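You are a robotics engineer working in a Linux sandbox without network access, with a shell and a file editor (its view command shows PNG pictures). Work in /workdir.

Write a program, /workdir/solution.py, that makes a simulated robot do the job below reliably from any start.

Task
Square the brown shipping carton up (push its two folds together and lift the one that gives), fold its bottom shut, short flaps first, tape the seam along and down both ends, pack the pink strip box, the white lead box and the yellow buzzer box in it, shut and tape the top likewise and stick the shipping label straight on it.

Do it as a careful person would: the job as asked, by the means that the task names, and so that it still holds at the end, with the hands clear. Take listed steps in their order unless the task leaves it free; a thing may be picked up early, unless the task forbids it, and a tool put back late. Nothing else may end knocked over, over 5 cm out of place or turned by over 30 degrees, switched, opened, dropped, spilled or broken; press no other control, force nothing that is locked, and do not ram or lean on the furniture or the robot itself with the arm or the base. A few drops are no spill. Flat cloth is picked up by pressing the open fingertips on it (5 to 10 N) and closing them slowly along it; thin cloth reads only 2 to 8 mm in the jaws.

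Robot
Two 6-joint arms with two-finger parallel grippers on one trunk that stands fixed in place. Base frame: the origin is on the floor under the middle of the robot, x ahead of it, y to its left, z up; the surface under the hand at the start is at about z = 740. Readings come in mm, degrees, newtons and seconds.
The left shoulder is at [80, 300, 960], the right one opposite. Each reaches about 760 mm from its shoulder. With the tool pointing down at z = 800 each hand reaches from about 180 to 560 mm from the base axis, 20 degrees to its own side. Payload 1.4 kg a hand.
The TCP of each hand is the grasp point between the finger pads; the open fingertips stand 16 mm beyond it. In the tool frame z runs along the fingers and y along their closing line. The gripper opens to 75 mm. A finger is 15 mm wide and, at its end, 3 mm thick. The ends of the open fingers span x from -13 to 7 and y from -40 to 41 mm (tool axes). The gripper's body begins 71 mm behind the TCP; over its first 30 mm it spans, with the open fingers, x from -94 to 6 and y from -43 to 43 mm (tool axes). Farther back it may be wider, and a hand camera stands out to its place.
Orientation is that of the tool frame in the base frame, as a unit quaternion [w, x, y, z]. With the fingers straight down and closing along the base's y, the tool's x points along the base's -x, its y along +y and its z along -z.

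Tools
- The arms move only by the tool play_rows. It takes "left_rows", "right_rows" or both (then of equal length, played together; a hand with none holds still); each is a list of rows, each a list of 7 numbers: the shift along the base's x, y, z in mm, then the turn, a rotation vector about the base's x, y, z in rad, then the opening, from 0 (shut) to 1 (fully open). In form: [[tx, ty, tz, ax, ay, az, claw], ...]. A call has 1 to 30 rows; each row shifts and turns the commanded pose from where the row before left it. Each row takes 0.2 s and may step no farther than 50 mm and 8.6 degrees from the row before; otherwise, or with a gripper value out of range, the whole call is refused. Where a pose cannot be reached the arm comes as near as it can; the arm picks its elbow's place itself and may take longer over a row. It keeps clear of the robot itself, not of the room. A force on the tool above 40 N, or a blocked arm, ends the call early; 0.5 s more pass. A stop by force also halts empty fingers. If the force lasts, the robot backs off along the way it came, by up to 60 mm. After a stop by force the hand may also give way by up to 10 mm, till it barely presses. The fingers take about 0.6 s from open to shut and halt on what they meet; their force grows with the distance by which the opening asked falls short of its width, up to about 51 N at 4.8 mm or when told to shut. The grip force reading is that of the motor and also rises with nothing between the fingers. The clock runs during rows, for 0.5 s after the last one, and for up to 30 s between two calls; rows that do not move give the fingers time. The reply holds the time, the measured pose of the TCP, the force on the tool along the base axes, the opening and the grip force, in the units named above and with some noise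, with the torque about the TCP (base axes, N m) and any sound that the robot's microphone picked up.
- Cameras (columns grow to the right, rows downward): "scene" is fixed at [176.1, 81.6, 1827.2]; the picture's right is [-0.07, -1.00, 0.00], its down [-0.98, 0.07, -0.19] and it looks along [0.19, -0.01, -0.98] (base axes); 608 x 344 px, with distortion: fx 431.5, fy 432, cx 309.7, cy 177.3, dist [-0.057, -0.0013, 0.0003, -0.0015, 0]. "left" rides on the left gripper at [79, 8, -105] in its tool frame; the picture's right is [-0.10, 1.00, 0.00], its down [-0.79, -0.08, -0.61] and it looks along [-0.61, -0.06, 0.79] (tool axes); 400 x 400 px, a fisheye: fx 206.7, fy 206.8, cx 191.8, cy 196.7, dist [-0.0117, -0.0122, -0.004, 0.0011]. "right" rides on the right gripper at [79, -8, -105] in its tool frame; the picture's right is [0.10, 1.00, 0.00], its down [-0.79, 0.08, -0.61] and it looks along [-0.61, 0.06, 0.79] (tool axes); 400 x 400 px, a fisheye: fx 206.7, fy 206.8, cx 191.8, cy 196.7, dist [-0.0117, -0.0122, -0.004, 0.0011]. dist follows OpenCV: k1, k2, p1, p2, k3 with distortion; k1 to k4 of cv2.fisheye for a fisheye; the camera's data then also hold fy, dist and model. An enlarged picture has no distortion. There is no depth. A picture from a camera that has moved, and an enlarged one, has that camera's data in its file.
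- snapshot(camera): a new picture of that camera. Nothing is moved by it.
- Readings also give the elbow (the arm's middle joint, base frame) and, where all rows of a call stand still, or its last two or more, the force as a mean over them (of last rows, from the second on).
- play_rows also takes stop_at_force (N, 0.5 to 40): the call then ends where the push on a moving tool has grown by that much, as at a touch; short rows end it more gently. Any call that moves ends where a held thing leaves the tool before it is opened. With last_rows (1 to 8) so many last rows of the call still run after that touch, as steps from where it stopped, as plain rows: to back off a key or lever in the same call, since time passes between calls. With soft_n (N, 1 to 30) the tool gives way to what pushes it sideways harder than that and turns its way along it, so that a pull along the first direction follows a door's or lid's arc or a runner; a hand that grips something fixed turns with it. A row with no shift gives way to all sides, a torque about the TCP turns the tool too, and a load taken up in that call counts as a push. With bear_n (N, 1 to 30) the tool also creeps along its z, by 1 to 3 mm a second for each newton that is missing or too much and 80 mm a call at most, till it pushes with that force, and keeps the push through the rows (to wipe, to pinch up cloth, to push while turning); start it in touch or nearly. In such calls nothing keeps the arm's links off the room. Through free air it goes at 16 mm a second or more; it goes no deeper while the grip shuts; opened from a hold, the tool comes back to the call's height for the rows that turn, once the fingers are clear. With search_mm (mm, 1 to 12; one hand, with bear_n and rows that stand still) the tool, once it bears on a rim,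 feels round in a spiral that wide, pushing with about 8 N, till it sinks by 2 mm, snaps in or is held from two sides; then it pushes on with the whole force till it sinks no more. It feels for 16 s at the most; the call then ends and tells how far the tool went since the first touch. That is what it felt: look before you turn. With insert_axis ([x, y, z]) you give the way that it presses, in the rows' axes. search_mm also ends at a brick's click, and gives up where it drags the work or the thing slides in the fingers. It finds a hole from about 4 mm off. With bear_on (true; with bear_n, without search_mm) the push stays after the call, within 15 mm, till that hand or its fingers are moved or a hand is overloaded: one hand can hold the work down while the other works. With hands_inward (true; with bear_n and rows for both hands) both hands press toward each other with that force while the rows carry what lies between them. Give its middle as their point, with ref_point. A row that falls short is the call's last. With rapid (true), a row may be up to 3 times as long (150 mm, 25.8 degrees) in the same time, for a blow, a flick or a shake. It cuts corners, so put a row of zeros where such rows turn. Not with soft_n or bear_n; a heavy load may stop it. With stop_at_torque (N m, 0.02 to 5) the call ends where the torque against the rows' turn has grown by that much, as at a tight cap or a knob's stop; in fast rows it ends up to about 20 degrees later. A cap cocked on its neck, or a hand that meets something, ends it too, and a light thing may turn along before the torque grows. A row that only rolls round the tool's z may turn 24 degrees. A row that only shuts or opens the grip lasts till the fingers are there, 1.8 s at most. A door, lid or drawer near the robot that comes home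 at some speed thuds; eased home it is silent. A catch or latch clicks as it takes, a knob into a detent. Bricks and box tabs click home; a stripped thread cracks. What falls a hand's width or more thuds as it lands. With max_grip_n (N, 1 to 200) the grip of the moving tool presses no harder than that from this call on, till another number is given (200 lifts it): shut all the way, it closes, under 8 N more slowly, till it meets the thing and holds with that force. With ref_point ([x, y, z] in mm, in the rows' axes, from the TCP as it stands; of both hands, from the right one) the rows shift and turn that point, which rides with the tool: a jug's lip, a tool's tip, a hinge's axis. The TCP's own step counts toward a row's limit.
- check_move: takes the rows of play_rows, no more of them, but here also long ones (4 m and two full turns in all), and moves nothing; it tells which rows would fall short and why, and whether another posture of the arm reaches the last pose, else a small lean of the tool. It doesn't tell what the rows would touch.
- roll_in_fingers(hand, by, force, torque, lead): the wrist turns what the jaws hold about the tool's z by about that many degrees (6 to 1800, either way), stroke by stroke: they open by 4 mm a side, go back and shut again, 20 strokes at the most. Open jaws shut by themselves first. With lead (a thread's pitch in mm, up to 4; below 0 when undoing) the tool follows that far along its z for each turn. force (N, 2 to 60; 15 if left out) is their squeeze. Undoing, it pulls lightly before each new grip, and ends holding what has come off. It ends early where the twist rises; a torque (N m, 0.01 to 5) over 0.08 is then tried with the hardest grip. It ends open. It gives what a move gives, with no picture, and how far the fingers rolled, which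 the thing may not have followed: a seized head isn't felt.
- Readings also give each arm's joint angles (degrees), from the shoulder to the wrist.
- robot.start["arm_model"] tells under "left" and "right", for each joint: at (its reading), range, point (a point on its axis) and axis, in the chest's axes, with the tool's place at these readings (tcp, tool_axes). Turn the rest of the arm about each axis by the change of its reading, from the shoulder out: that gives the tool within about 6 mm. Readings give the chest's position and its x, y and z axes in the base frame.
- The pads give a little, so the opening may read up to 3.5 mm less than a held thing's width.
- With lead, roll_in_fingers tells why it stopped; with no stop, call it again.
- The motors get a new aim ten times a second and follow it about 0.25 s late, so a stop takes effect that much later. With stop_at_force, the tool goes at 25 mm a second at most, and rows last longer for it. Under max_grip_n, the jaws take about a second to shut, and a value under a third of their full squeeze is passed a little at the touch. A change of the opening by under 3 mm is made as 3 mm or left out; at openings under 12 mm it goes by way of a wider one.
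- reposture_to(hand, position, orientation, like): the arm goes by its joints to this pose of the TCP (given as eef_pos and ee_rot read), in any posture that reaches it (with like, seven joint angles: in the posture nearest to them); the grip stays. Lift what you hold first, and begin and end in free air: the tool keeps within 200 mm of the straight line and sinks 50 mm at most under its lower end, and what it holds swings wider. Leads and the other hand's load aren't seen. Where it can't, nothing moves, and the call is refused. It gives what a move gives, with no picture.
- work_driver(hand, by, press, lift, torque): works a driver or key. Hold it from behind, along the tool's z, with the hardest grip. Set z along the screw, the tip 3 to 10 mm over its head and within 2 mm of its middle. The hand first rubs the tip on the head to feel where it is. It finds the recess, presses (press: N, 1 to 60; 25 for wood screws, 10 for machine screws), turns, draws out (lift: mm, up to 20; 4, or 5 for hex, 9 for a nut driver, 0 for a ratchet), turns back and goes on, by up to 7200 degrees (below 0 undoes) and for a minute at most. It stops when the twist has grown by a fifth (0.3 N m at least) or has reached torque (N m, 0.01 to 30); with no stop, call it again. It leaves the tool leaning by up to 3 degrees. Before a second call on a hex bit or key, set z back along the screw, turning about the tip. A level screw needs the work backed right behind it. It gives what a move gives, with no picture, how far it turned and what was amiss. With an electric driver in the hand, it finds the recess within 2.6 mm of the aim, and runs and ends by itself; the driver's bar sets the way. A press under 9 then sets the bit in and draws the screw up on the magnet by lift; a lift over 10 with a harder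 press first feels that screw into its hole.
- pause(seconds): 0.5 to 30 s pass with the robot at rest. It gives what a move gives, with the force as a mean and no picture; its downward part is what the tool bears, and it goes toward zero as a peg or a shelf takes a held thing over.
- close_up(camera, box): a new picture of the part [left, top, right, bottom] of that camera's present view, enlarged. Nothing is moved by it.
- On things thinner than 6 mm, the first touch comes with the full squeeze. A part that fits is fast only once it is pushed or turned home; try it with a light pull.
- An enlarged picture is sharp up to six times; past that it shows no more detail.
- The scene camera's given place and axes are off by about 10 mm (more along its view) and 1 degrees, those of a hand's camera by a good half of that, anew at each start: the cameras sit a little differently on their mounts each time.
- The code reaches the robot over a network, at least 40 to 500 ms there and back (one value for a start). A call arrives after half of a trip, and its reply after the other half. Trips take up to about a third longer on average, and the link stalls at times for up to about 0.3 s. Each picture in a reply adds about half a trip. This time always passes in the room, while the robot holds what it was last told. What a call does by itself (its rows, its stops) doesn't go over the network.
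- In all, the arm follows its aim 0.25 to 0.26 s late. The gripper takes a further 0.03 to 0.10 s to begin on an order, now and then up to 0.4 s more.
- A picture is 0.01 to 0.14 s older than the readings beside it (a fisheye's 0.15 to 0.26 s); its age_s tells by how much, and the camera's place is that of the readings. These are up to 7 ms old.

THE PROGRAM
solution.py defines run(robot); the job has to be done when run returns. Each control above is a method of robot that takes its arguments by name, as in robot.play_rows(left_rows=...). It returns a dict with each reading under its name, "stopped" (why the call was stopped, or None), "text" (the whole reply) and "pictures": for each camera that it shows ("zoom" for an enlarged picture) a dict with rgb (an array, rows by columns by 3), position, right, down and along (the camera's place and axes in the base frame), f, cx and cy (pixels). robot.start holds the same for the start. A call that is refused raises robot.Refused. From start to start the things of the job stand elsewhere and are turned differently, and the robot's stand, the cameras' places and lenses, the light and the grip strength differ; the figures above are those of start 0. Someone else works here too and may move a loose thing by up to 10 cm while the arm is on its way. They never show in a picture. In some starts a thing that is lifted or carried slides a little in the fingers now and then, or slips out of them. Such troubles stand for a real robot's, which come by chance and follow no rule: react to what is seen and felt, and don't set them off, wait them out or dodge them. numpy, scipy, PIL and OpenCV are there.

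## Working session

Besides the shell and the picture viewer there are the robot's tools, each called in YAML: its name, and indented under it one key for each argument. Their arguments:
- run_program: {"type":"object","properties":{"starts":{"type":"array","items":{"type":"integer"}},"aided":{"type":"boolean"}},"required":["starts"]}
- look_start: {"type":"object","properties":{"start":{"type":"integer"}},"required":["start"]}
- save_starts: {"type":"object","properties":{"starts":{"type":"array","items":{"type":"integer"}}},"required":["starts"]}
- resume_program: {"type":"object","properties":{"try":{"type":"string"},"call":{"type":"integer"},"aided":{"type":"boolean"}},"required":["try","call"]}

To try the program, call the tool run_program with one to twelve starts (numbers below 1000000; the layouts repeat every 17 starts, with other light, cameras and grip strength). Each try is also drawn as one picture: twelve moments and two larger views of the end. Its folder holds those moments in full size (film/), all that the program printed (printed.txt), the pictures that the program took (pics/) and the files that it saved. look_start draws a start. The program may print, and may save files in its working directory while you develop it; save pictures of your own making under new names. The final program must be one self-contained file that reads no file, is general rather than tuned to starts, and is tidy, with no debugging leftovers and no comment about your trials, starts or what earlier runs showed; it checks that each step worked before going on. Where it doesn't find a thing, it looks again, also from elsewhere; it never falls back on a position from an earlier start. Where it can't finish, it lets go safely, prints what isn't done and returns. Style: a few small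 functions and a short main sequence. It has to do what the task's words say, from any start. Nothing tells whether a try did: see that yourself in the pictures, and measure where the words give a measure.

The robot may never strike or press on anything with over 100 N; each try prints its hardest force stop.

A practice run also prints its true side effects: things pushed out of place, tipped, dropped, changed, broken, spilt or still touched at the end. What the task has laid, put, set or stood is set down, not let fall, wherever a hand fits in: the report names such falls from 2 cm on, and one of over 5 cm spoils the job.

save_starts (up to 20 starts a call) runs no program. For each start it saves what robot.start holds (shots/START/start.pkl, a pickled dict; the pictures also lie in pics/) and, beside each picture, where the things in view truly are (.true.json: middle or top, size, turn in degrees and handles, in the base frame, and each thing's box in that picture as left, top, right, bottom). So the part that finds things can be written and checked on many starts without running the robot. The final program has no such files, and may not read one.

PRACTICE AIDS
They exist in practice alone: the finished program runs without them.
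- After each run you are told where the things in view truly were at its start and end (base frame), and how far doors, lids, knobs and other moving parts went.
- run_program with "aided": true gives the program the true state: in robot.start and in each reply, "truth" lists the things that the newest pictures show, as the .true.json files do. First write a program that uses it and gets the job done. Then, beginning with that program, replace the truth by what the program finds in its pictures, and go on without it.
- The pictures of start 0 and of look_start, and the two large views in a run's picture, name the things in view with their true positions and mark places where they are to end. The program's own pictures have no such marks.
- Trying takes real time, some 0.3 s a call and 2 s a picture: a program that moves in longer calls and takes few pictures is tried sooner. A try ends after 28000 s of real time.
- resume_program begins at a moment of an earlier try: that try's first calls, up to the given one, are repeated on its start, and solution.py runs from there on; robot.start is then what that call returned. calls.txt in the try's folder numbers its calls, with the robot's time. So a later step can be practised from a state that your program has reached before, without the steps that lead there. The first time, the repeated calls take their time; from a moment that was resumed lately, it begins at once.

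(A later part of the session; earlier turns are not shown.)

```bash
cd /workdir && cat fin/job.py
```

```text
from fold import *

TAPE_RUN = {'up': [(126, -52, 25), (126, -34, 25), (126, -16, 25)],
            'over': [(132, -4, 25), (132, 22, 24), (112, 26, 23), (96, 24, 22), (94, 20, 22)],
            'first half': [(92, 14, 22), (65, 14, 21), (35, 14, 20), (5, 14, 18)],
            'second half': [(-25, 14, 6), (-60, 14, -10), (-92, 14, -25)],
            'edge': [(-104, 14, -30)],
            'round': [(-120, 22, -38), (-138, 16, -48), (-138, -16, -55), (-134, -22, -55)],
            'down': [(-126, -22, -55), (-126, -40, -55), (-126, -56, -55)],
            'cut': [(-132, -58, -28)],
            'away': [(-160, -72, -25)]}
TIPPING = [(0, 882), (15, 898), (30, 903), (45, 898), (60, 880), (72, 855), (80, 835), (82, 819)]
LABEL_ASIDE = -29


def taping_poses(S):
    run = [TAPE_RUN[part][-1] for part in ('second half', 'down', 'away')] + [TAPE_RUN['round'][2], (140, -52, 25)]
    return {'right': [gun_at(S, *step) @ GRIP_TO_TAPE for step in run],
            'left': [end_tool(S, 'left', (80, 0, 3), 34), side_tool(S, (-15, 100, 25)), side_tool(S, (0, 55, 25))]}


def gun_room(S, blocks):
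    """How far the running gun and its hand keep from the room, the robot and the arm that holds the carton."""
    start, end = gun_at(S, 150, -52, 25), [gun_at(S, *step) for step in TAPE_RUN['edge'] + TAPE_RUN['round'] + TAPE_RUN['down'][2:]]
    guns, holder = np.vstack([gun_bulk(G) for G in end]), whole_arm('left', side_tool(S, (0, 55, 0)), 0)
    fingers = np.vstack([balls('right', joints_for('right', G @ GRIP_TO_TAPE)[0], 22)[:12] for G in end])
    return min(clearance(gun_bulk(start), blocks[1:]), clearance(guns, blocks[1:], holder) + 12, clearance(fingers, [], holder) - 45)


def run_gun(rig, S, part, pressing=NONE, speed=35):
    """Run the roller along a part of the seam with a force given in the carton's axes; gives S shifted to where the roller felt it."""
    arm, force = rig.arms['right'], S[:3, :3] @ pressing
    way = units(force)
    for step in TAPE_RUN[part]:
        rig.firm({'right': [gun_at(S, *step) @ arm.hold]}, {'right': force}, {'right': way}, speed=speed, spin=14 if part == 'cut' else 25)
        S = shifted(S, way * np.clip(0.7 * way @ (apply(arm.at(), arm.point) - apply(arm.aim, arm.point)), -2, 4))
    gunlog(rig, S, part)  #D
    return S


def hold_shut(rig):
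    """Hold the long flaps down with the left hand and bring the gun before the carton's right end."""
    S = reach(rig, lambda S: {'left': end_tool(S, 'left', (80, 0, 68), 34)}, 1, 'near', 'far')
    check(long_flaps_beyond(rig, 30), 'a long flap stands up')
    rig.move({'left': end_tool(S, 'left', (80, 0, 20), 34)}, push={'left': -6 * Z}, speed=40)
    rig.move({'left': end_tool(S, 'left', (80, 0, 3), 34)}, {'left': 40 / 75}, {'left': -14 * Z}, speed=30)
    S = see_carton(rig, 'near', 'far', near=90, far=90)
    check(long_flaps_beyond(rig, 72), 'the long flaps are not held shut')
    rig.travel('right', gun_at(S, 160, -30, 25) @ rig.arms['right'].hold)
    see_gun_in_hand(rig)
    return S


def draw_off(rig, onward):
    """Draw the left hand off the flaps along its fingers, then take it on through these poses."""
    left = rig.arms['left']
    clear = shifted(left.aim, 12 * Z - 22 * left.aim[:3, 2])
    check(any(rig.move({'left': clear}, push={'left': NONE}) for _ in range(3)), 'the left hand does not come off the carton')
    check(any(rig.move({'left': onward}, {'left': 0}) for _ in range(3)), 'the left hand cannot make way')


def lay_tape(rig, S):
    """Tape up the right end, along the seam and down the left end, and cut; the left hand makes way and holds the carton."""
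    gunlog(rig, S, 'ready')  #D
    rig.move({'right': [gun_at(S, along, height, 25) @ rig.arms['right'].hold for along, height in ((160, -35), (140, -52))]})
    rig.settle('right')
    run_gun(rig, S, 'up', -5 * X, 25)
    run_gun(rig, S, 'over')
    felt = run_gun(rig, S, 'first half', -6 * Z)
    draw_off(rig, [end_tool(S, 'left', (86, 70, 38), 34), side_tool(S, (-50, 135, 25))])
    felt = run_gun(rig, felt, 'second half', -6 * Z)
    rig.move({'left': [side_tool(S, (-15, 100, 25)), side_tool(S, (0, 55, 25))]})
    rig.move({'left': side_tool(S, (0, 55, 2))}, push={'left': -8 * Z}, speed=40)
    status(rig, 'holds', ['left'])  #D
    run_gun(rig, felt, 'edge', -6 * Z)
    run_gun(rig, felt, 'round')
    felt = run_gun(rig, felt, 'down', 5 * X, 25)
    run_gun(rig, felt, 'cut', 3 * X)
    rig.relax('right')
    run_gun(rig, felt, 'away', speed=30)
    rig.relax('right')
    status(rig, 'holds', ['left'])  #D
    draw_off(rig, [side_tool(S, (-30, 130, 30))])


def look_at_seam(rig):
    """Pictures of the seam and of both its ends."""
    S = rig.carton.S
    for hand in SIDE:
        bring_camera(rig, hand, apply(S, (-SIDE[hand] * 114, 0, -10)), S[:3, :3] @ unit((-SIDE[hand], 0, 0.6)))
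    views = glance(rig, S[:3, 3])
    keep('seam', views, S=S, angles=rig.carton.angles)  #D
    return views


def tape_seam(rig):
    """Tape the seam that is uppermost, along it and down both ends."""
    fold_long_flaps(rig)
    usual = Carton(seam_frame(390, -80, rig.carton.S[2, 3], 45), **rig.carton.angles)
    slide_carton(rig, *site(rig, usual, taping_poses, (0, -4, 4, -8, 8, -12, 12), gun_room))
    go_to_posture(rig, 'left')
    take_gun(rig)
    lift(rig, 'right', by=90 * Z)
    lay_tape(rig, hold_shut(rig))
    go_to_posture(rig, 'left')
    lift(rig, 'right', by=150 * Z)
    rig.travel('right', shifted(rig.things['gun'] @ rig.arms['right'].hold, 70 * Z))
    put(rig, 'gun', rig.things['gun'])
    see_carton(rig)
    views = look_at_seam(rig)
    S = see_carton(rig, 'near', 'far')
    check(long_flaps_beyond(rig, 70), 'the tape does not hold the seam')
    note_carton(rig, rig.carton.changed(near=90, far=90))
    log('    bare', bare_lengths(views, S))  #D
    check((bare_lengths(views, S) < vec(14, 40, 14)).all(), 'the tape does not cover the seam and both its ends')


def tipping_poses(S):
    frames = [pose((*S[:2, 3], z), S[:3, :3] @ turn(X, -angle)) for angle, z in TIPPING[::2] + TIPPING[-1:]]
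    return {hand: [clamp_tool(frames[0], hand, 30)] + [clamp_tool(K, hand) for K in frames] + [clamp_tool(frames[-1], hand, 25)] for hand in SIDE}


def tip_over(rig):
    """Tip the carton on its side between both hands."""
    goal, will_do = site(rig, Carton(seam_frame(415, 0, BOTTOM_UP), **rig.carton.angles), tipping_poses)
    slide_carton(rig, goal, will_do)

    def clamps(K, out=0):
        return {hand: clamp_tool(K, hand, out) for hand in SIDE}
    K = reach(rig, lambda S: clamps(shifted(S, -51.5 * Z), 30), 0.73) @ pose(-51.5 * Z)
    rig.move(clamps(K, 12))
    rig.settle(*SIDE)
    rig.move(clamps(K), push={hand: SIDE[hand] * 10 * K[:3, 0] for hand in SIDE}, speed=30)
    note_carton(rig, Carton(pose((*goal[:2, 3], TABLE + 79), goal[:3, :3] @ turn(X, -90)) @ pose(50.5 * Z), **rig.carton.angles).turned_over())
    way = [pose((*G[:2, 3], z), G[:3, :3] @ turn(X, -angle)) for angle, z in TIPPING for G in [blend(K, goal, angle / 82)]]
    rig.move({hand: [clamps(G)[hand] for G in way] for hand in SIDE}, speed=60)
    status(rig, 'tipped')  #D
    rig.move({hand: [clamps(way[-1], 12)[hand], shifted(clamps(way[-1], 25)[hand], 20 * Z)] for hand in SIDE}, push=dict.fromkeys(SIDE, NONE), speed=60)
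    see_carton(rig)
    lift(rig, *SIDE, by=70 * Z)
    go_to_posture(rig, 'right')


def packing_tool(S, name, height=0):
    """The hand with a box at this height over its place in the carton; it leans, as it is wider than the box."""
    (along, lean), off, tilt = BOX_PLACES[name]
    aside = np.sign(lean) * np.interp(height, (48, 130), (16, 6))
    T = S @ pose((along, aside, BOXES[name][2] / 2 - 92 + height), turn(Z, 180)) @ box_grip(BOXES[name], off, tilt)
    T = about(T[:3, 3], S[:3, 1], np.interp(height, (85, 130), (tilt, min(tilt, 0))) - tilt) @ T
    T = about(T[:3, 3], S[:3, 0], np.interp(height, (130, 220), (0, 25))) @ T
    return about(T[:3, 3] + 72 * Z, S[:3, 0], lean * np.interp(height, (48, 130), (1, 0))) @ T


def packing_poses(S):
    return {'left': [short_tool(S, 'left', 0)] + [packing_tool(S, name, height) for name in BOXES for height in (130, 220)], 'right': [short_tool(S, 'right', 0)]}


def packing_site(rig):
    return site(rig, Carton(seam_frame(385, 45, UPRIGHT), other=90), packing_poses)


def turn_over(rig):
    """Tip the carton on its side, then stand it on its bottom by a top flap."""
    if not rig.carton.angles['other']:
        tip_over(rig)
    if rig.carton.lies():
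        stand_up(rig, packing_site(rig)[0], -5)
        rig.move({'left': rig.arms['left'].aim}, {'left': 0.7}, {'left': NONE}, rest=2)
        lift(rig, 'left', by=-55 * rig.arms['left'].aim[:3, 2])
        see_carton(rig, *FLAPS)


def lower_box(rig, name):
    """Lower the held box to the carton's floor; tells whether it got there."""
    left = rig.arms['left']
    S = reach(rig, lambda S: {'left': packing_tool(S, name, 220)}, None)
    rig.move({'left': packing_tool(S, name, 175)}, speed=70)
    for height in (130, 85, 48, 22, -2):
        rig.move({'left': packing_tool(S, name, height)}, speed=70 if height > 30 else 35)
        rig.settle('left', tries=2 if height > 0 else 0)
        status(rig, 'down %d' % height, ['left'])  #D
        if left.at()[2, 3] > left.aim[2, 3] + 20:
            rig.move({'left': [packing_tool(S, name, back) for back in (48, 85, 130, 175, 220) if back > height]})
            return False
    release(rig, name)
    rig.move({'left': [packing_tool(S, name, height) for height in (35, 85, 130, 175, 200)]})
    return True


def lies_packed(rig, name):
    """Whether the left camera sees a box at its place in the carton."""
    along, lean = BOX_PLACES[name][0]
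    top = see_carton(rig) @ pose((along, 36 * np.sign(lean), BOXES[name][2] - 96))
    share = covered([rig.look('left')], {'grey': 1, 'pink': 1, 'lemon': 1}, top, BOXES[name])
    log('    packed %.2f' % share)  #D
    return share > 0.25


def fetch_box(rig, name):
    clear_site(rig)
    return pick(rig, name, packing_grip(rig, name, rig.things[name])[0])


def pack(rig):
    """Set the three boxes down side by side in the carton."""
    for name in [name for name in BOX_PLACES if name in rig.things]:
        if (np.abs(apply(inv(rig.carton.S), rig.things[name][:3, 3])[:2]) > (110, 75)).any():
            check(any(fetch_box(rig, name) for _ in range(4)), 'the %s box could not be picked up' % name)
            check(any(lower_box(rig, name) for _ in range(3)), 'the %s box does not go into the carton' % name)
            check(lies_packed(rig, name), 'the %s box is not in the carton' % name)
            boxlog(rig)  #D
        del rig.things[name]
        rig.blocks.pop(name, None)


def label_tool(S, grip, back, height):
    return S @ pose((-back, LABEL_ASIDE, height + 2), turn(Z, 180)) @ grip


def label_pull(F, azimuth, pitch):
    """The hand before the label's free end, on it, and peeling it off the feeder."""
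    grip = F @ label_grip(azimuth, pitch)
    return [F @ label_grip(azimuth, pitch, -30), grip, shifted(grip, -25 * F[:3, 0] + 20 * Z), shifted(F @ label_grip(azimuth, pitch - 8), -40 * F[:3, 0] + 120 * Z)]


def take_label(rig):
    """Slide the carton to where it can be labelled, and pull the label off the feeder."""
    ways = itertools.product(range(-40, 41, 10), (30, 22, 38, 46))
    way, value = choose(ways, lambda w: 0.1 * abs(w[0]) + 0.2 * abs(w[1] - 30), lambda w: ease(rig, 'right', label_pull(rig.things['label'], *w), solid(rig, 'label'), 40))
    log('label grip', way, value)  #D
    grip = label_grip(0.82 * way[0], way[1] + 2)
    usual = Carton(seam_frame(400, 20, UPRIGHT, 0), **rig.carton.angles)
    slide_carton(rig, *site(rig, usual, lambda S: {'right': [label_tool(S, grip, 23, 110), label_tool(S, grip, 0, 6), label_tool(S, grip, -50, 22)]}, range(-30, 31, 10)))
    go_to_posture(rig, 'left')
    F = reach_thing(rig, 'right', 'label', label_grip(*way, -30), 40 / 75)
    check(F is not None, 'the label feeder has moved')
    rig.move({'right': F @ label_grip(*way)}, speed=40)
    rig.settle('right')
    rig.grip({'right': 0})
    rig.move({'right': label_pull(F, *way)[2:]}, speed=50)
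    labellog(rig, 'up')  #D
    check(covered([rig.look('right')], {'white': 1}, F, LABEL) < 0.25, 'the label has stayed on its feeder')
    del rig.things['label']
    rig.arms['right'].carry('label', grip, [(*apply(grip, (-3, 0, z)), 42) for z in (40, 90)])


def dab(rig, S, along, across=0):
    """Press the left fingertips on a spot of the label."""
    def spot(height):
        return aimed(apply(S, (along, LABEL_ASIDE + across, height + 5)), -68, 48)
    rig.travel('left', spot(22), 0)
    rig.move({'left': spot(0)}, push={'left': -7 * Z}, speed=15)
    status(rig, 'dab', ['left'])  #D


def lay_label(rig):
    """Lay the label on the top, along the seam; the left hand tacks it while the right one lets go."""
    right = rig.arms['right']
    grip = right.hold
    S = reach(rig, lambda S: {'right': label_tool(S, grip, 23, 112)}, None)
    labellog(rig, 'over')  #D
    for back, height in ((23, 85), (15, 60), (5, 35), (0, 15), (0, 6)):
        rig.move({'right': label_tool(S, grip, back, height)}, speed=40)
        rig.settle('right')
    dab(rig, S, -40)
    rig.move({'right': label_tool(S, grip, 0, 11)}, {'right': 14 / 75})
    rig.move({'right': shifted(label_tool(S, grip, 0, 22), -47 * unit(right.aim[:3, 2] * (1, 1, 0)))}, speed=30)
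    right.carry(None)
    go_to_posture(rig, 'right')
    lift(rig, 'left', by=22 * Z)


def stick_label(rig):
    """Stick the label on, press it down all over and see that it sits straight."""
    if 'label' in rig.things:
        take_label(rig)
    if rig.arms['right'].load:
        lay_label(rig)
    for spot in ((0, 0), (42, 0), (42, 22), (0, 22), (-42, 22), (-42, -22), (0, -22), (42, -22)):
        dab(rig, rig.carton.S, *spot)
        lift(rig, 'left', by=22 * Z)
    labellog(rig, 'end')  #D
    label = label_on(look_at_seam(rig), see_carton(rig))
    log('    label at', label is not None and (label[:2, 3], azimuth_of(label[:3, 0])))  #D
    check(label is not None and abs(label[1, 0]) < np.sin(np.radians(9)), 'the label does not sit straight on the top')


def withdraw(rig):
    for hand in SIDE:
        go_to_posture(rig, hand)


def attempt(rig, step, tries=4):
    """Do a step; after a mishap let go, look again and take the step up from where things stand."""
    for k in range(tries):
        try:
            if k and rig.carton is not None:
                find_carton(rig)
                for name in list(rig.things):
                    with suppress(Failed):
                        locate(rig, name)
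            return step(rig)
        except (Failed, ValueError, IndexError, rig.robot.Refused) as mishap:
            log('MISHAP', mishap, 'call', DEV['n'], '' if isinstance(mishap, Failed) else 'CRASH ' + traceback.format_exc()[-700:])  #D
            let_go(rig)
            if k == tries - 1:
                raise Failed(mishap)


STEPS = [(survey, 'finding the things'), (erect, 'squaring the carton up'),
         (fold_bottom_short_flaps, "folding the bottom's short flaps"), (fold_long_flaps, "folding the bottom's long flaps"),
         (tape_seam, 'taping the bottom'), (turn_over, 'turning the carton over'), (pack, 'packing the boxes'),
         (fold_top_short_flaps, "folding the top's short flaps"), (fold_long_flaps, "folding the top's long flaps"),
         (tape_seam, 'taping the top'), (put_gun_back, 'putting the tape gun back'), (stick_label, 'sticking the label on'),
         (withdraw, 'drawing the hands back')]


def run(robot):
    rig = Rig(robot)
    for k, (step, _) in enumerate(STEPS):
        try:
            attempt(rig, step)
        except Failed as mishap:
            print('Stopped, as %s. Not done: %s.' % (mishap, ', '.join(aim for _, aim in STEPS[k:])))
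            return
```

```bash
cd /workdir && cat fin/fold.py
```

```text
from handle import *

BOTTOM_UP, UPRIGHT = TABLE + 178, TABLE + 103


def lip_hover(S):
    return lip_tool(S, 8, -28) @ pose((16, 0, -12))


def squaring_poses(S):
    carton = Carton(S, walls=2)
    folds, square = fold_tools(under(carton), 0, (10, 14)), carton.changed(walls=87).S @ pose(-50 * X)
    return {'left': [folds['left'], lip_hover(square), lip_hover(square @ pose(-18 * X)), lip_tool(square, 22)], 'right': [folds['right'], shifted(folds['right'], -18 * X)]}


def pressing_tools(F, spots, up=0):
    """Both hands on their spots on the flat carton whose middle is F."""
    places = {hand: apply(F, spot + up * Z) for hand, spot in spots.items()}
    return {hand: natural(hand, p, np.interp(np.linalg.norm(p - arm_base(hand)), (480, 600), (5, 24))) for hand, p in places.items()}


def draw_flat(rig):
    """Press on the flat carton with both hands and draw it to where it can be squared up."""
    S, will_do = site(rig, flat_carton(seam_frame(400, -35, TABLE, 5)), squaring_poses, (0, 7, -7, 14))
    goal = S @ inv(FLAT_OPENING)
    for _ in range(6):
        T, rise = flat_middle(rig.carton), 150 * np.sin(np.radians(rig.carton.angles['walls']))
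        if will_do(T @ FLAT_OPENING):
            return
        far, angle = gap(T, goal)
        step = blend(T, goal, min(1, 45 / max(angle, 1)))
        across = turn(Z, azimuth_of(step[:3, :3] @ T[0, :3]) / -2) @ Y
        outward = np.clip(295 - T[0, 3] + 95 * abs(across[0]), 0, 60)
        spots = {hand: apply(inv(T), T[:3, 3] + SIDE[hand] * 95 * across + outward * X) + 4.5 * Z for hand in SIDE}
        reach(rig, lambda S: pressing_tools(flat_middle(rig.carton), spots, 50 + rise), 0, 'walls')
        T = flat_middle(rig.carton)
        rig.move(pressing_tools(T, spots, 10))
        rig.settle(*SIDE)
        rig.move(pressing_tools(T, spots), push=dict.fromkeys(SIDE, -6 * Z), speed=15)
        note_carton(rig, flat_carton(step))
        for s in np.r_[np.linspace(0.15, 1, 3 + int(far / 50)), 1]:
            goals = pressing_tools(pose(blend(T, step, s)[:3, 3], blend(T, step, s * s)[:3, :3]), spots)
            ahead = {hand: (apply(P, TIP) - apply(rig.arms[hand].at(), TIP)) * (1, 1, 0) for hand, P in goals.items()}
            pushes = {hand: 3.5 * way / max(8, np.linalg.norm(way)) - 6 * Z for hand, way in ahead.items()}
            rig.firm({hand: [P] for hand, P in goals.items()}, pushes, dict.fromkeys(SIDE, Z), speed=60)
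        status(rig, 'drawn')  #D
        rig.relax(*SIDE)
        rig.move({hand: arm.at() for hand, arm in rig.arms.items()}, push=dict.fromkeys(SIDE, NONE))
        lift(rig, *SIDE, by=(50 + rise) * Z)
        see_carton(rig, 'walls')
    check((gap(flat_middle(rig.carton), goal) < vec(30, 12)).all(), 'the flat carton could not be drawn into place')


def span(rig):
    return np.linalg.norm(np.subtract(*(apply(arm.at(), TIP) for arm in rig.arms.values())))


def push_folds(rig, effort):
    """Stand a left finger behind one fold, push the other against it and lift that one as it gives."""
    start = rig.carton.angles['walls'] * (rig.carton.angles['walls'] > 6)
    reach(rig, lambda S: fold_tools(under(rig.carton), start, (12, 14), 50), {'left': 0, 'right': 0.16}, 'walls')
    F, u = under(rig.carton), rig.carton.S[:3, 0]

    def push_to(angle, force):
        rig.move(fold_tools(F, angle), push={'left': force * u - 5 * Z, 'right': -force * turn(F[:3, 1], -0.33 * angle) @ u}, speed=40)
    rig.move(fold_tools(F, start, (7, 11), 14), speed=70)
    rig.settle(*SIDE)
    rig.move(fold_tools(F, start, (6, 10), 1.5), push={'left': -4 * Z, 'right': -1.5 * Z * (start == 0)}, speed=10)
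    F = shifted(F, u * (apply(inv(F) @ rig.arms['left'].at(), TIP)[0] + 115))
    rig.move(fold_tools(F, start, (0, -4)), push={'left': 3 * u - 5 * Z, 'right': -4 * u - Z}, speed=12)
    status(rig, 'touch')  #D
    flat = span(rig)
    for angle, force in ((1, effort), (7, effort), (12, effort - 2), (18, 13), (25, 10), (45, 7), (70, 5), (86, 4)):
        if angle > start:
            push_to(angle, force)
            log('    span', angle, '%.0f' % (flat - span(rig)))  #D
        if angle == 45 and start == 0 and flat - span(rig) < 12:
            push_to(20, 3)
            push_to(4, 1)
            break
    status(rig, 'squared')  #D
    rig.move({'left': rig.arms['left'].aim, 'right': shifted(rig.arms['right'].aim, -3 * Z)}, push={'left': -2 * Z, 'right': -0.5 * u - 6 * Z})
    rig.move({'left': shifted(rig.arms['left'].aim, -45 * u)}, push={'left': -Z}, speed=50)
    status(rig, 'left off')  #D
    lift(rig, 'left', by=-15 * u + 70 * Z)
    see_carton(rig, 'walls', walls=86 if angle > 45 else 2)


def square_up(rig):
    """Square the lying carton; the right hand ends holding its walls upright."""
    for effort in (20, 24, 27, 27):
        draw_flat(rig)
        push_folds(rig, effort)
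        if rig.carton.angles['walls'] > 70:
            return
        lift(rig, 'right', by=30 * rig.carton.S[:3, 0] + 50 * Z)
        see_carton(rig, 'walls')
    raise Failed('the carton did not square up')


def caught_flap(rig, hand):
    """Whether the shut jaws have the card between them; from then on its loss is noticed."""
    arm = rig.arms[hand]
    status(rig, 'flap', [hand])  #D
    arm.least_width = 1.0 * (arm.claw == 0 and 1.5 < arm.width < 6)
    return arm.least_width > 0


def stand_up(rig, goal, along, leaving={}):
    """Take the lying carton by a place along its upper flap and stand it on the goal, while the other hand may leave it."""
    left = rig.arms['left']
    reach(rig, lambda S: {'left': lip_hover(far_wall_frame(rig.carton) @ pose(along * X))}, 0.8, *(['walls'] if leaving else []))
    check(rig.carton.angles['walls'] > 60, 'the carton has fallen flat again')
    S = far_wall_frame(rig.carton) @ pose(along * X)
    pivot = apply(S, (0, -79, -103 if rig.carton.angles['other'] else -178))

    def tilted(angle, off):
        edge = apply(S, (0, 77, 77))
        return shifted(lip_tool(S, off), apply(about(pivot, S[:3, 0], -angle), edge) - edge)
    rig.move({'left': [shifted(lip_tool(S, 10, 0), -12 * S[:3, 0]), lip_tool(S, 22)]}, speed=50)
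    rig.settle('left')
    rig.move({'left': tilted(1, 11)}, {'left': 26 / 75}, speed=60)
    rig.move({'left': [tilted(8, 6), tilted(16, 2), tilted(24, 0)], **leaving}, {'left': 0}, dict.fromkeys(leaving, NONE), speed=160)
    check(caught_flap(rig, 'left'), 'the flap was not caught')
    note_carton(rig, by_far_wall(goal, **{**rig.carton.angles, **({'walls': 40} if leaving else {})}))
    if leaving:
        rig.move({'right': shifted(rig.arms['right'].aim, 90 * S[:3, 0] + 40 * S[:3, 2] - 20 * Z), 'left': shifted(left.aim, 25 * Z)})
    first, last = left.aim, hang_tool(goal @ pose(along * X))
    rig.move({'left': [shifted(blend(first, last, s), (46 * np.sin(np.pi * s) + 24 * s) * Z) for s in np.linspace(0, 1, 7)[1:]]})
    rig.settle('left')
    rig.grip({'left': 0}, max_grip_n=3)
    rig.move({'left': last}, speed=25)
    rig.settle('left', tries=2)
    rig.grip({'left': 0}, max_grip_n=200)
    status(rig, 'stood', ['left'])  #D


def erect(rig):
    """Square the flat carton and stand it on its top flaps."""
    if rig.carton.lies():
        clear_site(rig)
        square_up(rig)
        goal = site(rig, Carton(seam_frame(385, -40, BOTTOM_UP)), lambda S: {'left': [hang_tool(S @ pose(-50 * X)), flap_tool(S, 69)], 'right': [end_tool(S, 'right', (70, 81, 97), 42)]})[0]
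        holding, u = rig.arms['right'].aim, rig.carton.S[:3, 0]
        stand_up(rig, goal, -50, {'right': [shifted(holding, 30 * u + 40 * Z), shifted(holding, 70 * u + 50 * Z)]})
        see_carton(rig, 'walls')


def hand_over(rig):
    """The right hand takes the standing carton by its far flap, and the left one leaves it."""
    left, right = rig.arms['left'], rig.arms['right']
    reach(rig, lambda S: {'right': end_tool(far_wall_frame(rig.carton), 'right', (70, 81, 97), 42)}, 0.5, 'walls')
    S = far_wall_frame(rig.carton)
    rig.move({'right': end_tool(S, 'right', (40, 81, 46), 42)}, speed=60)
    rig.settle('right')
    rig.move({'right': end_tool(S, 'right', (40, 77, 46), 42)}, {'right': 0}, rest=3)
    check(caught_flap(rig, 'right'), 'the carton was not handed over')
    if left.least_width:
        rig.grip({'left': 40 / 75})
        rig.move({'left': [shifted(left.aim, S[:3, :3] @ by) for by in ((-35, 0, 40), (-80, -15, 55), (-130, -40, 55))], 'right': right.aim}, push={'left': NONE, 'right': -2 * Z})
    see_carton(rig, 'walls')


def overbend(rig, angle):
    """Bend the corners of the held carton past square, so that they stay open."""
    S, walls = far_wall_frame(rig.carton), rig.carton.angles['walls']
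    rig.travel('left', wall_tool(S, walls, 60, 40), 1)
    rig.move({'left': wall_tool(S, walls, 35), 'right': rig.arms['right'].aim}, push={'right': -2 * Z})
    rig.settle('left')
    rig.move({'left': [wall_tool(S, a) for a in np.linspace(walls, angle, 12)]}, push={'left': 3 * S[:3, 0]}, speed=60)
    rig.move({'left': end_tool(S, 'left', (185, -28, 10), 48)}, push={'left': NONE}, speed=70)
    note_carton(rig, by_far_wall(S, walls=88))
    rig.corners_bent = True


def true_walls(rig):
    """Bend the held carton's walls on, or draw its far wall back, till they stand nearly square."""
    for angle in (122, 128, 132, 134):
        walls = rig.carton.angles['walls']
        if walls < 75 or not rig.corners_bent:
            overbend(rig, angle)
        elif walls > 93:
            square = rig.carton.changed(walls=86)
            by = (far_wall_frame(square) - far_wall_frame(rig.carton))[:3, 3]
            rig.move({'right': shifted(rig.arms['right'].aim, by)}, push={'right': NONE}, speed=30)
            rig.settle('right', tries=1)
            note_carton(rig, square)
        else:
            return
        see_carton(rig, 'walls')
    check(72 < rig.carton.angles['walls'] < 97, 'the carton does not stay square')


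def fold_short_flaps(rig, *hands):
    """Each hand pushes the short flap at its end in and down into the opening; tells whether they stay there."""
    reach(rig, lambda S: {hand: shifted(short_tool(far_wall_frame(rig.carton), hand, 0), 12 * Z) for hand in hands}, 0, 'walls', *hands)
    S = far_wall_frame(rig.carton)
    way = {hand: [short_tool(S, hand, k) for k in range(7)] for hand in hands}
    push = {hand: [S[:3, :3] @ turn(Y, SIDE[hand] * a) @ (SIDE[hand] * f, 0, 0) for f, a in ((4, 0), (5, 10), (4, 35), (3, 65), (3, 90), (3, 105))] for hand in hands}
    rig.move({hand: way[hand][0] for hand in hands})
    rig.settle(*hands)
    rig.move({hand: way[hand][1:4] for hand in hands}, push={hand: push[hand][:3] for hand in hands}, speed=22)
    short_by = max(-SIDE[hand] * apply(inv(S) @ rig.arms[hand].at(), TIP)[0] for hand in hands) - 70
    log('    short by %.0f' % short_by)  #D
    if short_by < 15:
        rig.move({hand: way[hand][4:] for hand in hands}, push={hand: push[hand][3:] for hand in hands}, speed=30)
        status(rig, 'short', hands)  #D
    away = ((75, 0, 25), (150, 10, 70)) if short_by < 15 else ((150, 30, 60),)
    rig.move({hand: [end_tool(S, hand, p, 42) for p in away] for hand in hands}, push=dict.fromkeys(hands, NONE), speed=70)
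    if short_by < 15:
        note_carton(rig, Carton(S, **{**rig.carton.angles, 'walls': 90, **dict.fromkeys(hands, 62)}))
    see_carton(rig, 'walls', *hands)
    return min(rig.carton.angles[hand] for hand in hands) > 42


def take_far_flap(rig):
    """Take the far flap with the left hand, leaning it out a little unless it is folded already."""
    for _ in range(3):
        if rig.arms['left'].least_width:
            return
        angle = rig.carton.angles['far'] if rig.carton.angles['far'] > 18 else -2
        S = reach(rig, lambda S: {'left': flap_tool(S, angle, 66, 140)}, 0.75, 'far')
        rig.move({'left': flap_tool(S, angle)}, speed=60)
        rig.settle('left')
        rig.grip({'left': 0})
        if not caught_flap(rig, 'left'):
            rig.move({'left': flap_tool(S, angle, 66, 140)}, {'left': 0.75})
    check(rig.arms['left'].least_width, 'the long flap was not caught')


def fold_bottom_short_flaps(rig):
    """One hand holds the carton by its far flap while the other folds the short flap at its end."""
    if rig.carton.angles['left'] < 42:
        hand_over(rig)
        check(any(true_walls(rig) or fold_short_flaps(rig, 'left') for _ in range(4)), 'a short flap did not fold')
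    take_far_flap(rig)
    if rig.arms['right'].least_width:
        rig.grip({'right': 0.8})
        rig.move({'right': [end_tool(rig.carton.S, 'right', p[:3], 42, p[3]) for p in ((70, 77, 80, 5), (120, 68, 92, 12), (160, 45, 85, 15))]}, push={'right': NONE})
    for _ in range(3):
        if fold_short_flaps(rig, 'right'):
            return
        rig.move({'left': about(apply(rig.carton.S, (0, 77, 0)), rig.carton.S[:3, 0], -5) @ rig.arms['left'].aim}, push={'left': -3 * Z})
    raise Failed('a short flap did not fold')


def fold_top_short_flaps(rig):
    check(any(fold_short_flaps(rig, *SIDE) for _ in range(2)), 'a short flap did not fold')


def long_flap_poses(S):
    return {'left': [flap_tool(S, 0, 70, 155), flap_tool(S, 69), flap_tool(S, 66, 62, 150)],
            'right': [bridge_tool(S, (-62, -43, 2)), near_tool(S, -14, 60)]}


def press_short_flaps(rig, S, lean, force):
    """Press both short flaps level, while the far flap leans out so that it does not pinch them; tells whether they went down."""
    rig.move({'right': bridge_tool(S, (-64, -43, 60)), 'left': flap_tool(S, lean)}, push={'right': NONE})
    rig.settle('right')
    rig.move({'right': bridge_tool(S, (-62, -43, 2))}, push={'right': -force * Z}, speed=40)
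    status(rig, 'bridge', ['right'])  #D
    return rig.arms['right'].at()[2, 3] < rig.arms['right'].aim[2, 3] + 11


def fold_far_flap(rig):
    """Fold the far flap, which is in the left hand, while the right one keeps the short flaps down."""
    left, S = rig.arms['left'], rig.carton.S
    goal, will_do = site(rig, Carton(seam_frame(405, -55, S[2, 3]), **rig.carton.angles), long_flap_poses, (0, -5, -10))
    if not will_do(S):
        held = inv(S) @ left.aim
        note_carton(rig, Carton(goal, **rig.carton.angles))
        rig.firm({'left': [blend(S, goal, s) @ held for s in (0.3, 0.6, 1, 1)]}, speed=60)
        rig.relax('left')
        S = see_carton(rig)
    if rig.carton.angles['far'] < 30:
        S = reach(rig, lambda S: {'right': bridge_tool(S, (20, -34, 100))}, 0)
        check(any(press_short_flaps(rig, S, *way) for way in ((-4, 4), (-11, 7), (-16, 10))), 'the short flaps do not go down')
        rig.move({'left': [flap_tool(S, angle) for angle in (14, 27, 40)]}, push={'left': NONE}, spin=14)
        rig.move({'right': [bridge_tool(S, (-50, -44, 40)), bridge_tool(S, (20, -44, 100))]}, push={'right': NONE})
    rig.move({'left': [flap_tool(S, angle) for angle in (52, 62, 69)]}, spin=14)
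    status(rig, 'far', ['left'])  #D
    note_carton(rig, rig.carton.changed(far=68, left=89, right=89))


def push_near_flap(rig):
    """Push the near flap round its crease, as hard as it needs, while the left hand holds against it."""
    left, right = rig.arms['left'], rig.arms['right']
    S = reach(rig, lambda S: {'right': shifted(near_tool(S, -14, 60), 40 * Z)}, 1, 'far', 'near')
    check(rig.carton.angles['far'] > 45, 'the far long flap did not fold')
    rig.move({'right': near_tool(S, -14, 60)})
    rig.settle('right')
    rig.move({'right': near_tool(S, 0, 60)}, speed=40)
    held, angle, force = inv(left.at()) @ S, 0, 6
    left.point = apply(held, (-20, 25, 19))
    for _ in range(14):
        across, down = force * np.cos(np.radians(angle)), force * np.sin(np.radians(angle)) + 1.5
        rig.move({'right': near_tool(S, angle + 8, 60), 'left': left.aim}, push={'right': across * S[:3, 1] - down * Z, 'left': (2 - across) * S[:3, 1]}, speed=40)
        tip = apply(inv(left.at() @ held) @ right.at(), TIP) + 39 * Y
        reached = np.degrees(np.arctan2(tip[1] + 5, tip[2]))
        log('    near', '%.0f %.0f' % (reached, force), tip)  #D
        angle, force = max(angle, reached), np.clip(force + 0.25 * (angle + 7 - reached), 4, 12)
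        if angle > 52:
            break
    rig.move({'left': left.aim, 'right': near_tool(S, 62, 52)}, push={'left': NONE, 'right': 2 * S[:3, 1] - 8 * Z}, speed=40)
    left.point = TIP
    check(angle > 33, 'the near long flap did not fold')
    return see_carton(rig, 'far', near=65)


def long_flaps_beyond(rig, angle):
    return min(rig.carton.angles['near'], rig.carton.angles['far']) > angle


def fold_long_flaps(rig):
    """Fold the far flap over the short ones, push the near one after it and crease both."""
    if not long_flaps_beyond(rig, 30):
        take_far_flap(rig)
        fold_far_flap(rig)
        S = push_near_flap(rig)
        rig.grip({'left': 16 / 75})
        rig.move({'left': [flap_tool(S, 68, 58, 112), flap_tool(S, 66, 62, 150)]}, speed=40)
        rig.move({'right': end_tool(S, 'right', (-10, 0, 3), 34)}, {'right': 40 / 75}, {'right': -14 * Z}, speed=30, rest=3)
        rig.move({'right': [end_tool(S, 'right', p, 34) for p in ((0, 0, 40), (40, 0, 85))]}, push={'right': NONE})
        see_carton(rig, 'far', 'near', near=46, far=46)
        check(all(30 < rig.carton.angles[flap] < 70 for flap in ('near', 'far')), 'the long flaps did not fold')


def slide_carton(rig, goal, will_do):
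    """Take the standing carton between the open jaws by two opposite edges and slide it to the goal."""
    def corners(S, out=0, up=0):
        return {hand: shifted(corner_tool(S, hand, out, shy), up * Z) for hand in SIDE}

    def squeeze(S):
        return {hand: SIDE[hand] * 6 * S[:3, :3] @ unit((114, -79, 0)) for hand in SIDE}
    for _ in range(4):
        if will_do(rig.carton.S):
            return
        shy = choose((0, 0.5, 1), lambda s: 6 * s, lambda s: ease(rig, 'right', [corner_tool(S, 'right', 42, s) for S in (rig.carton.S, goal)], FIXED, 56))[0]
        log('shy', shy)  #D
        S = reach(rig, lambda S: corners(S, 42, 15), 0.75)
        rig.move(corners(S, 16))
        rig.settle(*SIDE)
        rig.move(corners(S), push=squeeze(S), speed=30)
        way = [blend(S, goal, s) for s in np.linspace(0, 1, 7)[1:]]
        note_carton(rig, Carton(goal, **rig.carton.angles))
        rig.move({hand: [corners(G)[hand] for G in way] for hand in SIDE}, push={hand: [squeeze(G)[hand] for G in way] for hand in SIDE}, speed=60)
        rig.settle(*SIDE, within=3, tries=2)
        status(rig, 'slid')  #D
        rig.move({hand: [corners(goal, 16)[hand], corners(goal, 42, 15)[hand]] for hand in SIDE}, push=dict.fromkeys(SIDE, NONE), speed=60)
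        see_carton(rig)
    check((gap(rig.carton.S, goal) < vec(35, 10)).all(), 'the carton could not be slid into place')
```

```bash
cd /workdir && sed -n '60,108p' runs/130_start116/log.txt | cut -c1-220; echo ...; sed -n '395,416p' runs/130_start116/log.txt | cut -c1-220
```

```text
   flap t311 l at [352.2  75.2 973.2] err [ 1.2  2.8 -2.6] 0.7deg F [ 0.  -0.6 -3.1] w 2.6
   stood t325 l at [463.    8.  975.9] err [ 1.  -2.   2.9] 0.8deg F [-3.2  1.8 -0.7] w 2.6
   #13 t326 slr [406.4  11.5 918. ] yaw -0.9 tip 0 w=48 n=0 f=0 l=0 r=0 fit 0.34 | off [ 2.9 -0.9] -1.1  tip 0
== 2 fold_bottom_short_flaps call 243 t326
   #14 t334 slr [406.1  10.8 918. ] yaw -0.2 tip 0 w=47 n=0 f=0 l=0 r=0 fit 0.44 | off [ 3.4 -1.7] -0.3  tip 1
   flap t340 r at [461.7 -94.2 971.5] err [-0.7 -0.5 -2.4] 0.6deg F [ 3.4 -0.4  1.6] w 2.6
   #15 t345 slr [404.7  11.3 918. ] yaw 0.1 tip 0 w=47 n=0 f=0 l=0 r=0 fit 0.38 | off [ 1.6 -2.1] 0.3  tip 0
   #16 t359 slr [388.2 -63.  918. ] yaw -0.1 tip 0 w=108 n=0 f=0 l=0 r=0 fit 0.35 | off [ 2.4 -0.7] 0.8  tip 0
   #17 t365 slr [394.  -65.3 918. ] yaw 0.3 tip 0 w=69 n=0 f=0 l=0 r=0 fit 0.39 | off [ 4.4 -1.7] 0.5  tip 2
   #18 t379 slr [ 396.  -120.1  918. ] yaw 0.2 tip 0 w=103 n=0 f=0 l=0 r=0 fit 0.33 | off [ 3.  -1.4] 1.2  tip 0
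   #19 t384 slr [ 395.1 -129.   918. ] yaw 0.6 tip 0 w=84 n=0 f=0 l=0 r=0 fit 0.40 | off [ 4.1 -1.6] 0.6  tip 1
   #20 t391 slr [ 395.  -129.2  918. ] yaw 0.8 tip 0 w=83 n=0 f=0 l=2 r=0 fit 0.41 | off [ 4.  -1.6] 0.8  tip 1
    short by -2
   short t405 l at [424.5 -75.1 931.5] err [30.9 -9.9 30.6] 9.6deg F [ 3.9 -1.7  4.6] w 0.0
   #21 t409 slr [ 386.1 -135.3  918. ] yaw 0.2 tip 0 w=86 n=0 f=0 l=44 r=0 fit 0.43 | off [ 3.1 -2.6] 0.0  tip 0
   #22 t415 slr [ 386.2 -135.   918. ] yaw -0.4 tip 0 w=86 n=0 f=2 l=44 r=0 fit 0.38 | off [ 2.6 -2. ] -0.3  tip 0
   flap t421 l at [465.2 -32.5 973.7] err [-0.7 -0.9 -1.2] 0.6deg F [-1.4  0.4  2.8] w 2.6
   #23 t430 slr [ 387.7 -132.8  918. ] yaw -0.9 tip 0 w=86 n=0 f=2 l=44 r=1 fit 0.39 | off [ 2.4 -1.5] -0.7  tip 0
    short by 5
   short t441 r at [ 423.6 -221.3  948.5] err [37.4 -9.7 47.6] 12.2deg F [-4.  -8.3 22.6] w 0.0
UNREACHABLE right [ 394.8 -301.7  997.9] (array([ -13.5,   18.9,   81.8,   90.5,   40.8, -106.7]), np.float64(-2.4520097775104404))
   #24 t445 slr [ 384.2 -124.4  918. ] yaw -1.8 tip 0 w=84 n=0 f=2 l=44 r=20 fit 0.34 | off [ 2.3 -0.5] -0.8 f+4 tip 0
   #25 t452 slr [ 388.1 -128.4  918. ] yaw -1.8 tip 0 w=84 n=0 f=2 l=44 r=19 fit 0.33 | off [ 3.6 -0.9] -0.9 f+7 tip 0
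    short by -7
   short t464 r at [ 387.4 -205.8  899.4] err [ 2.2  3.4 -1.5] 1.1deg F [-0.3  2.2  4.6] w 0.0
   #26 t468 slr [ 385.4 -128.5  918. ] yaw -1.7 tip 0 w=85 n=0 f=2 l=44 r=64 fit 0.36 | off [ 2.1 -1.8] -0.9 f+9 tip 0
== 3 fold_long_flaps call 359 t468
site (0, -20, 0) worth 10
   #27 t475 slr [401.4 -80.3 918. ] yaw -0.8 tip 0 w=85 n=0 f=2 l=44 r=64 fit 0.36 | off [ 3.  -2.2] -1.3 f+9 tip 0
   #28 t484 slr [401.4 -80.2 918. ] yaw 0.6 tip 0 w=85 n=0 f=2 l=44 r=64 fit 0.43 | off [ 2.6 -3. ] -0.0 f+9 tip 0
   bridge t490 r at [361.8 -24.8 981.1] err [ 1.6  3.1 48. ] 6.0deg F [-3.5 -4.6 22. ] w 0.0
   bridge t495 r at [354.6 -38.8 908.5] err [ -5.6 -10.9 -24.6] 6.3deg F [-0.6  0.7  5.6] w 0.0
   far t505 l at [419.3  20.4 944.4] err [-4.9 -3.7  6. ] 2.2deg F [0.8 0.4 3. ] w 2.8
   #29 t512 slr [527.2 -71.7 918. ] yaw 14.1 tip 0 w=85 n=-21 f=89 l=89 r=89 fit -0.30 | off [56.5  0.5] 5.3 n-19 f+95 l+46 r+16 tip 12
   #30 t512 s [472.4 -77.5 918. ] yaw 6.7 tip 0 w=85 n=0 f=68 l=89 r=89 fit -0.16 | off [ 1.7 -5.2] -2.1 f+74 l+46 r+16 tip 12
MISHAP the carton is not as it should be call 388 
   #31 t537 sr [490.7  41.6 918. ] yaw -6.4 tip 0 w=76 n=3 f=64 l=27 r=61 fit -0.37 | off [ 41.2 -32.1] 15.1 w-11 f+65 l-16 r-11 tip 0
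camera right (-20, 15, 40, 280) 10 0.97
   #32 t555 sr [ 514.9 -198.1  918. ] yaw -14.1 tip 0 w=81 n=-2 f=22 l=40 r=61 fit -0.50 | off [  65.3 -271.7] 7.4 w-6 f+24 r-12 tip 0
STOP  [('left', '8', '16.0')] []
STOP  [('left', '1', '18.0')] []
STOP  [('left', '1', '18.0')] []
STOP  [('left', '1', '18.0')] []
STOP  [('left', '1', '17.0')] []
STOP  [('left', '1', '17.0')] []
STOP  [('left', '1', '17.0')] []
STOP  [('left', '1', '17.0')] []
STOP  [('left', '1', '17.0')] []
STOP  [('left', '1', '18.0')] []
...
STOP  [('left', '1', '17.0')] []
STOP  [('left', '1', '17.0')] []
STOP  [('left', '1', '17.0')] []
STOP  [('left', '1', '18.0')] []
MISHAP an arm cannot get any farther call 707 
STOP  [('left', '1', '22.0')] []
STOP  [('left', '1', '12.0')] []
ANCHOR left False [-0.2 -0.2  0.9 -1.5  0.1  1. ] time: 855.3
left_eef_pos: [289.7, 358.6, 1048.6]
left_ee_rot: [0.212, -0.138, 0.967, 0.017]
left_wrist_force: [1.0, 0.5, 2.3]
left_torque: [-0.02, 0.04, 0.02]
left_grip_width: 75.0
left_grasp_force: 0
   #33 t862 sr [488.9  43.1 918. ] yaw -8.4 tip 0 w=76 n=3 f=1 l=26 r=62 fit -0.40 | off [ 39.4 -30.6] 13.1 w-11 l-17 r-10 tip 0
camera right (-20, 15, 40, 280) 10 0.97
   #34 t880 sr [ 517.6 -198.9  918. ] yaw -10.1 tip 0 w=79 n=-2 f=55 l=38 r=69 fit -0.56 | off [  68.1 -272.5] 11.5 w-8 f+56 l-5 tip 0
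STOP  [('left', '8', '16.0')] []
STOP  [('left', '1', '18.0')] []
STOP  [('left', '1', '18.0')] []
STOP  [('left', '1', '18.0')] []
STOP  [('left', '1', '17.0')] []
```

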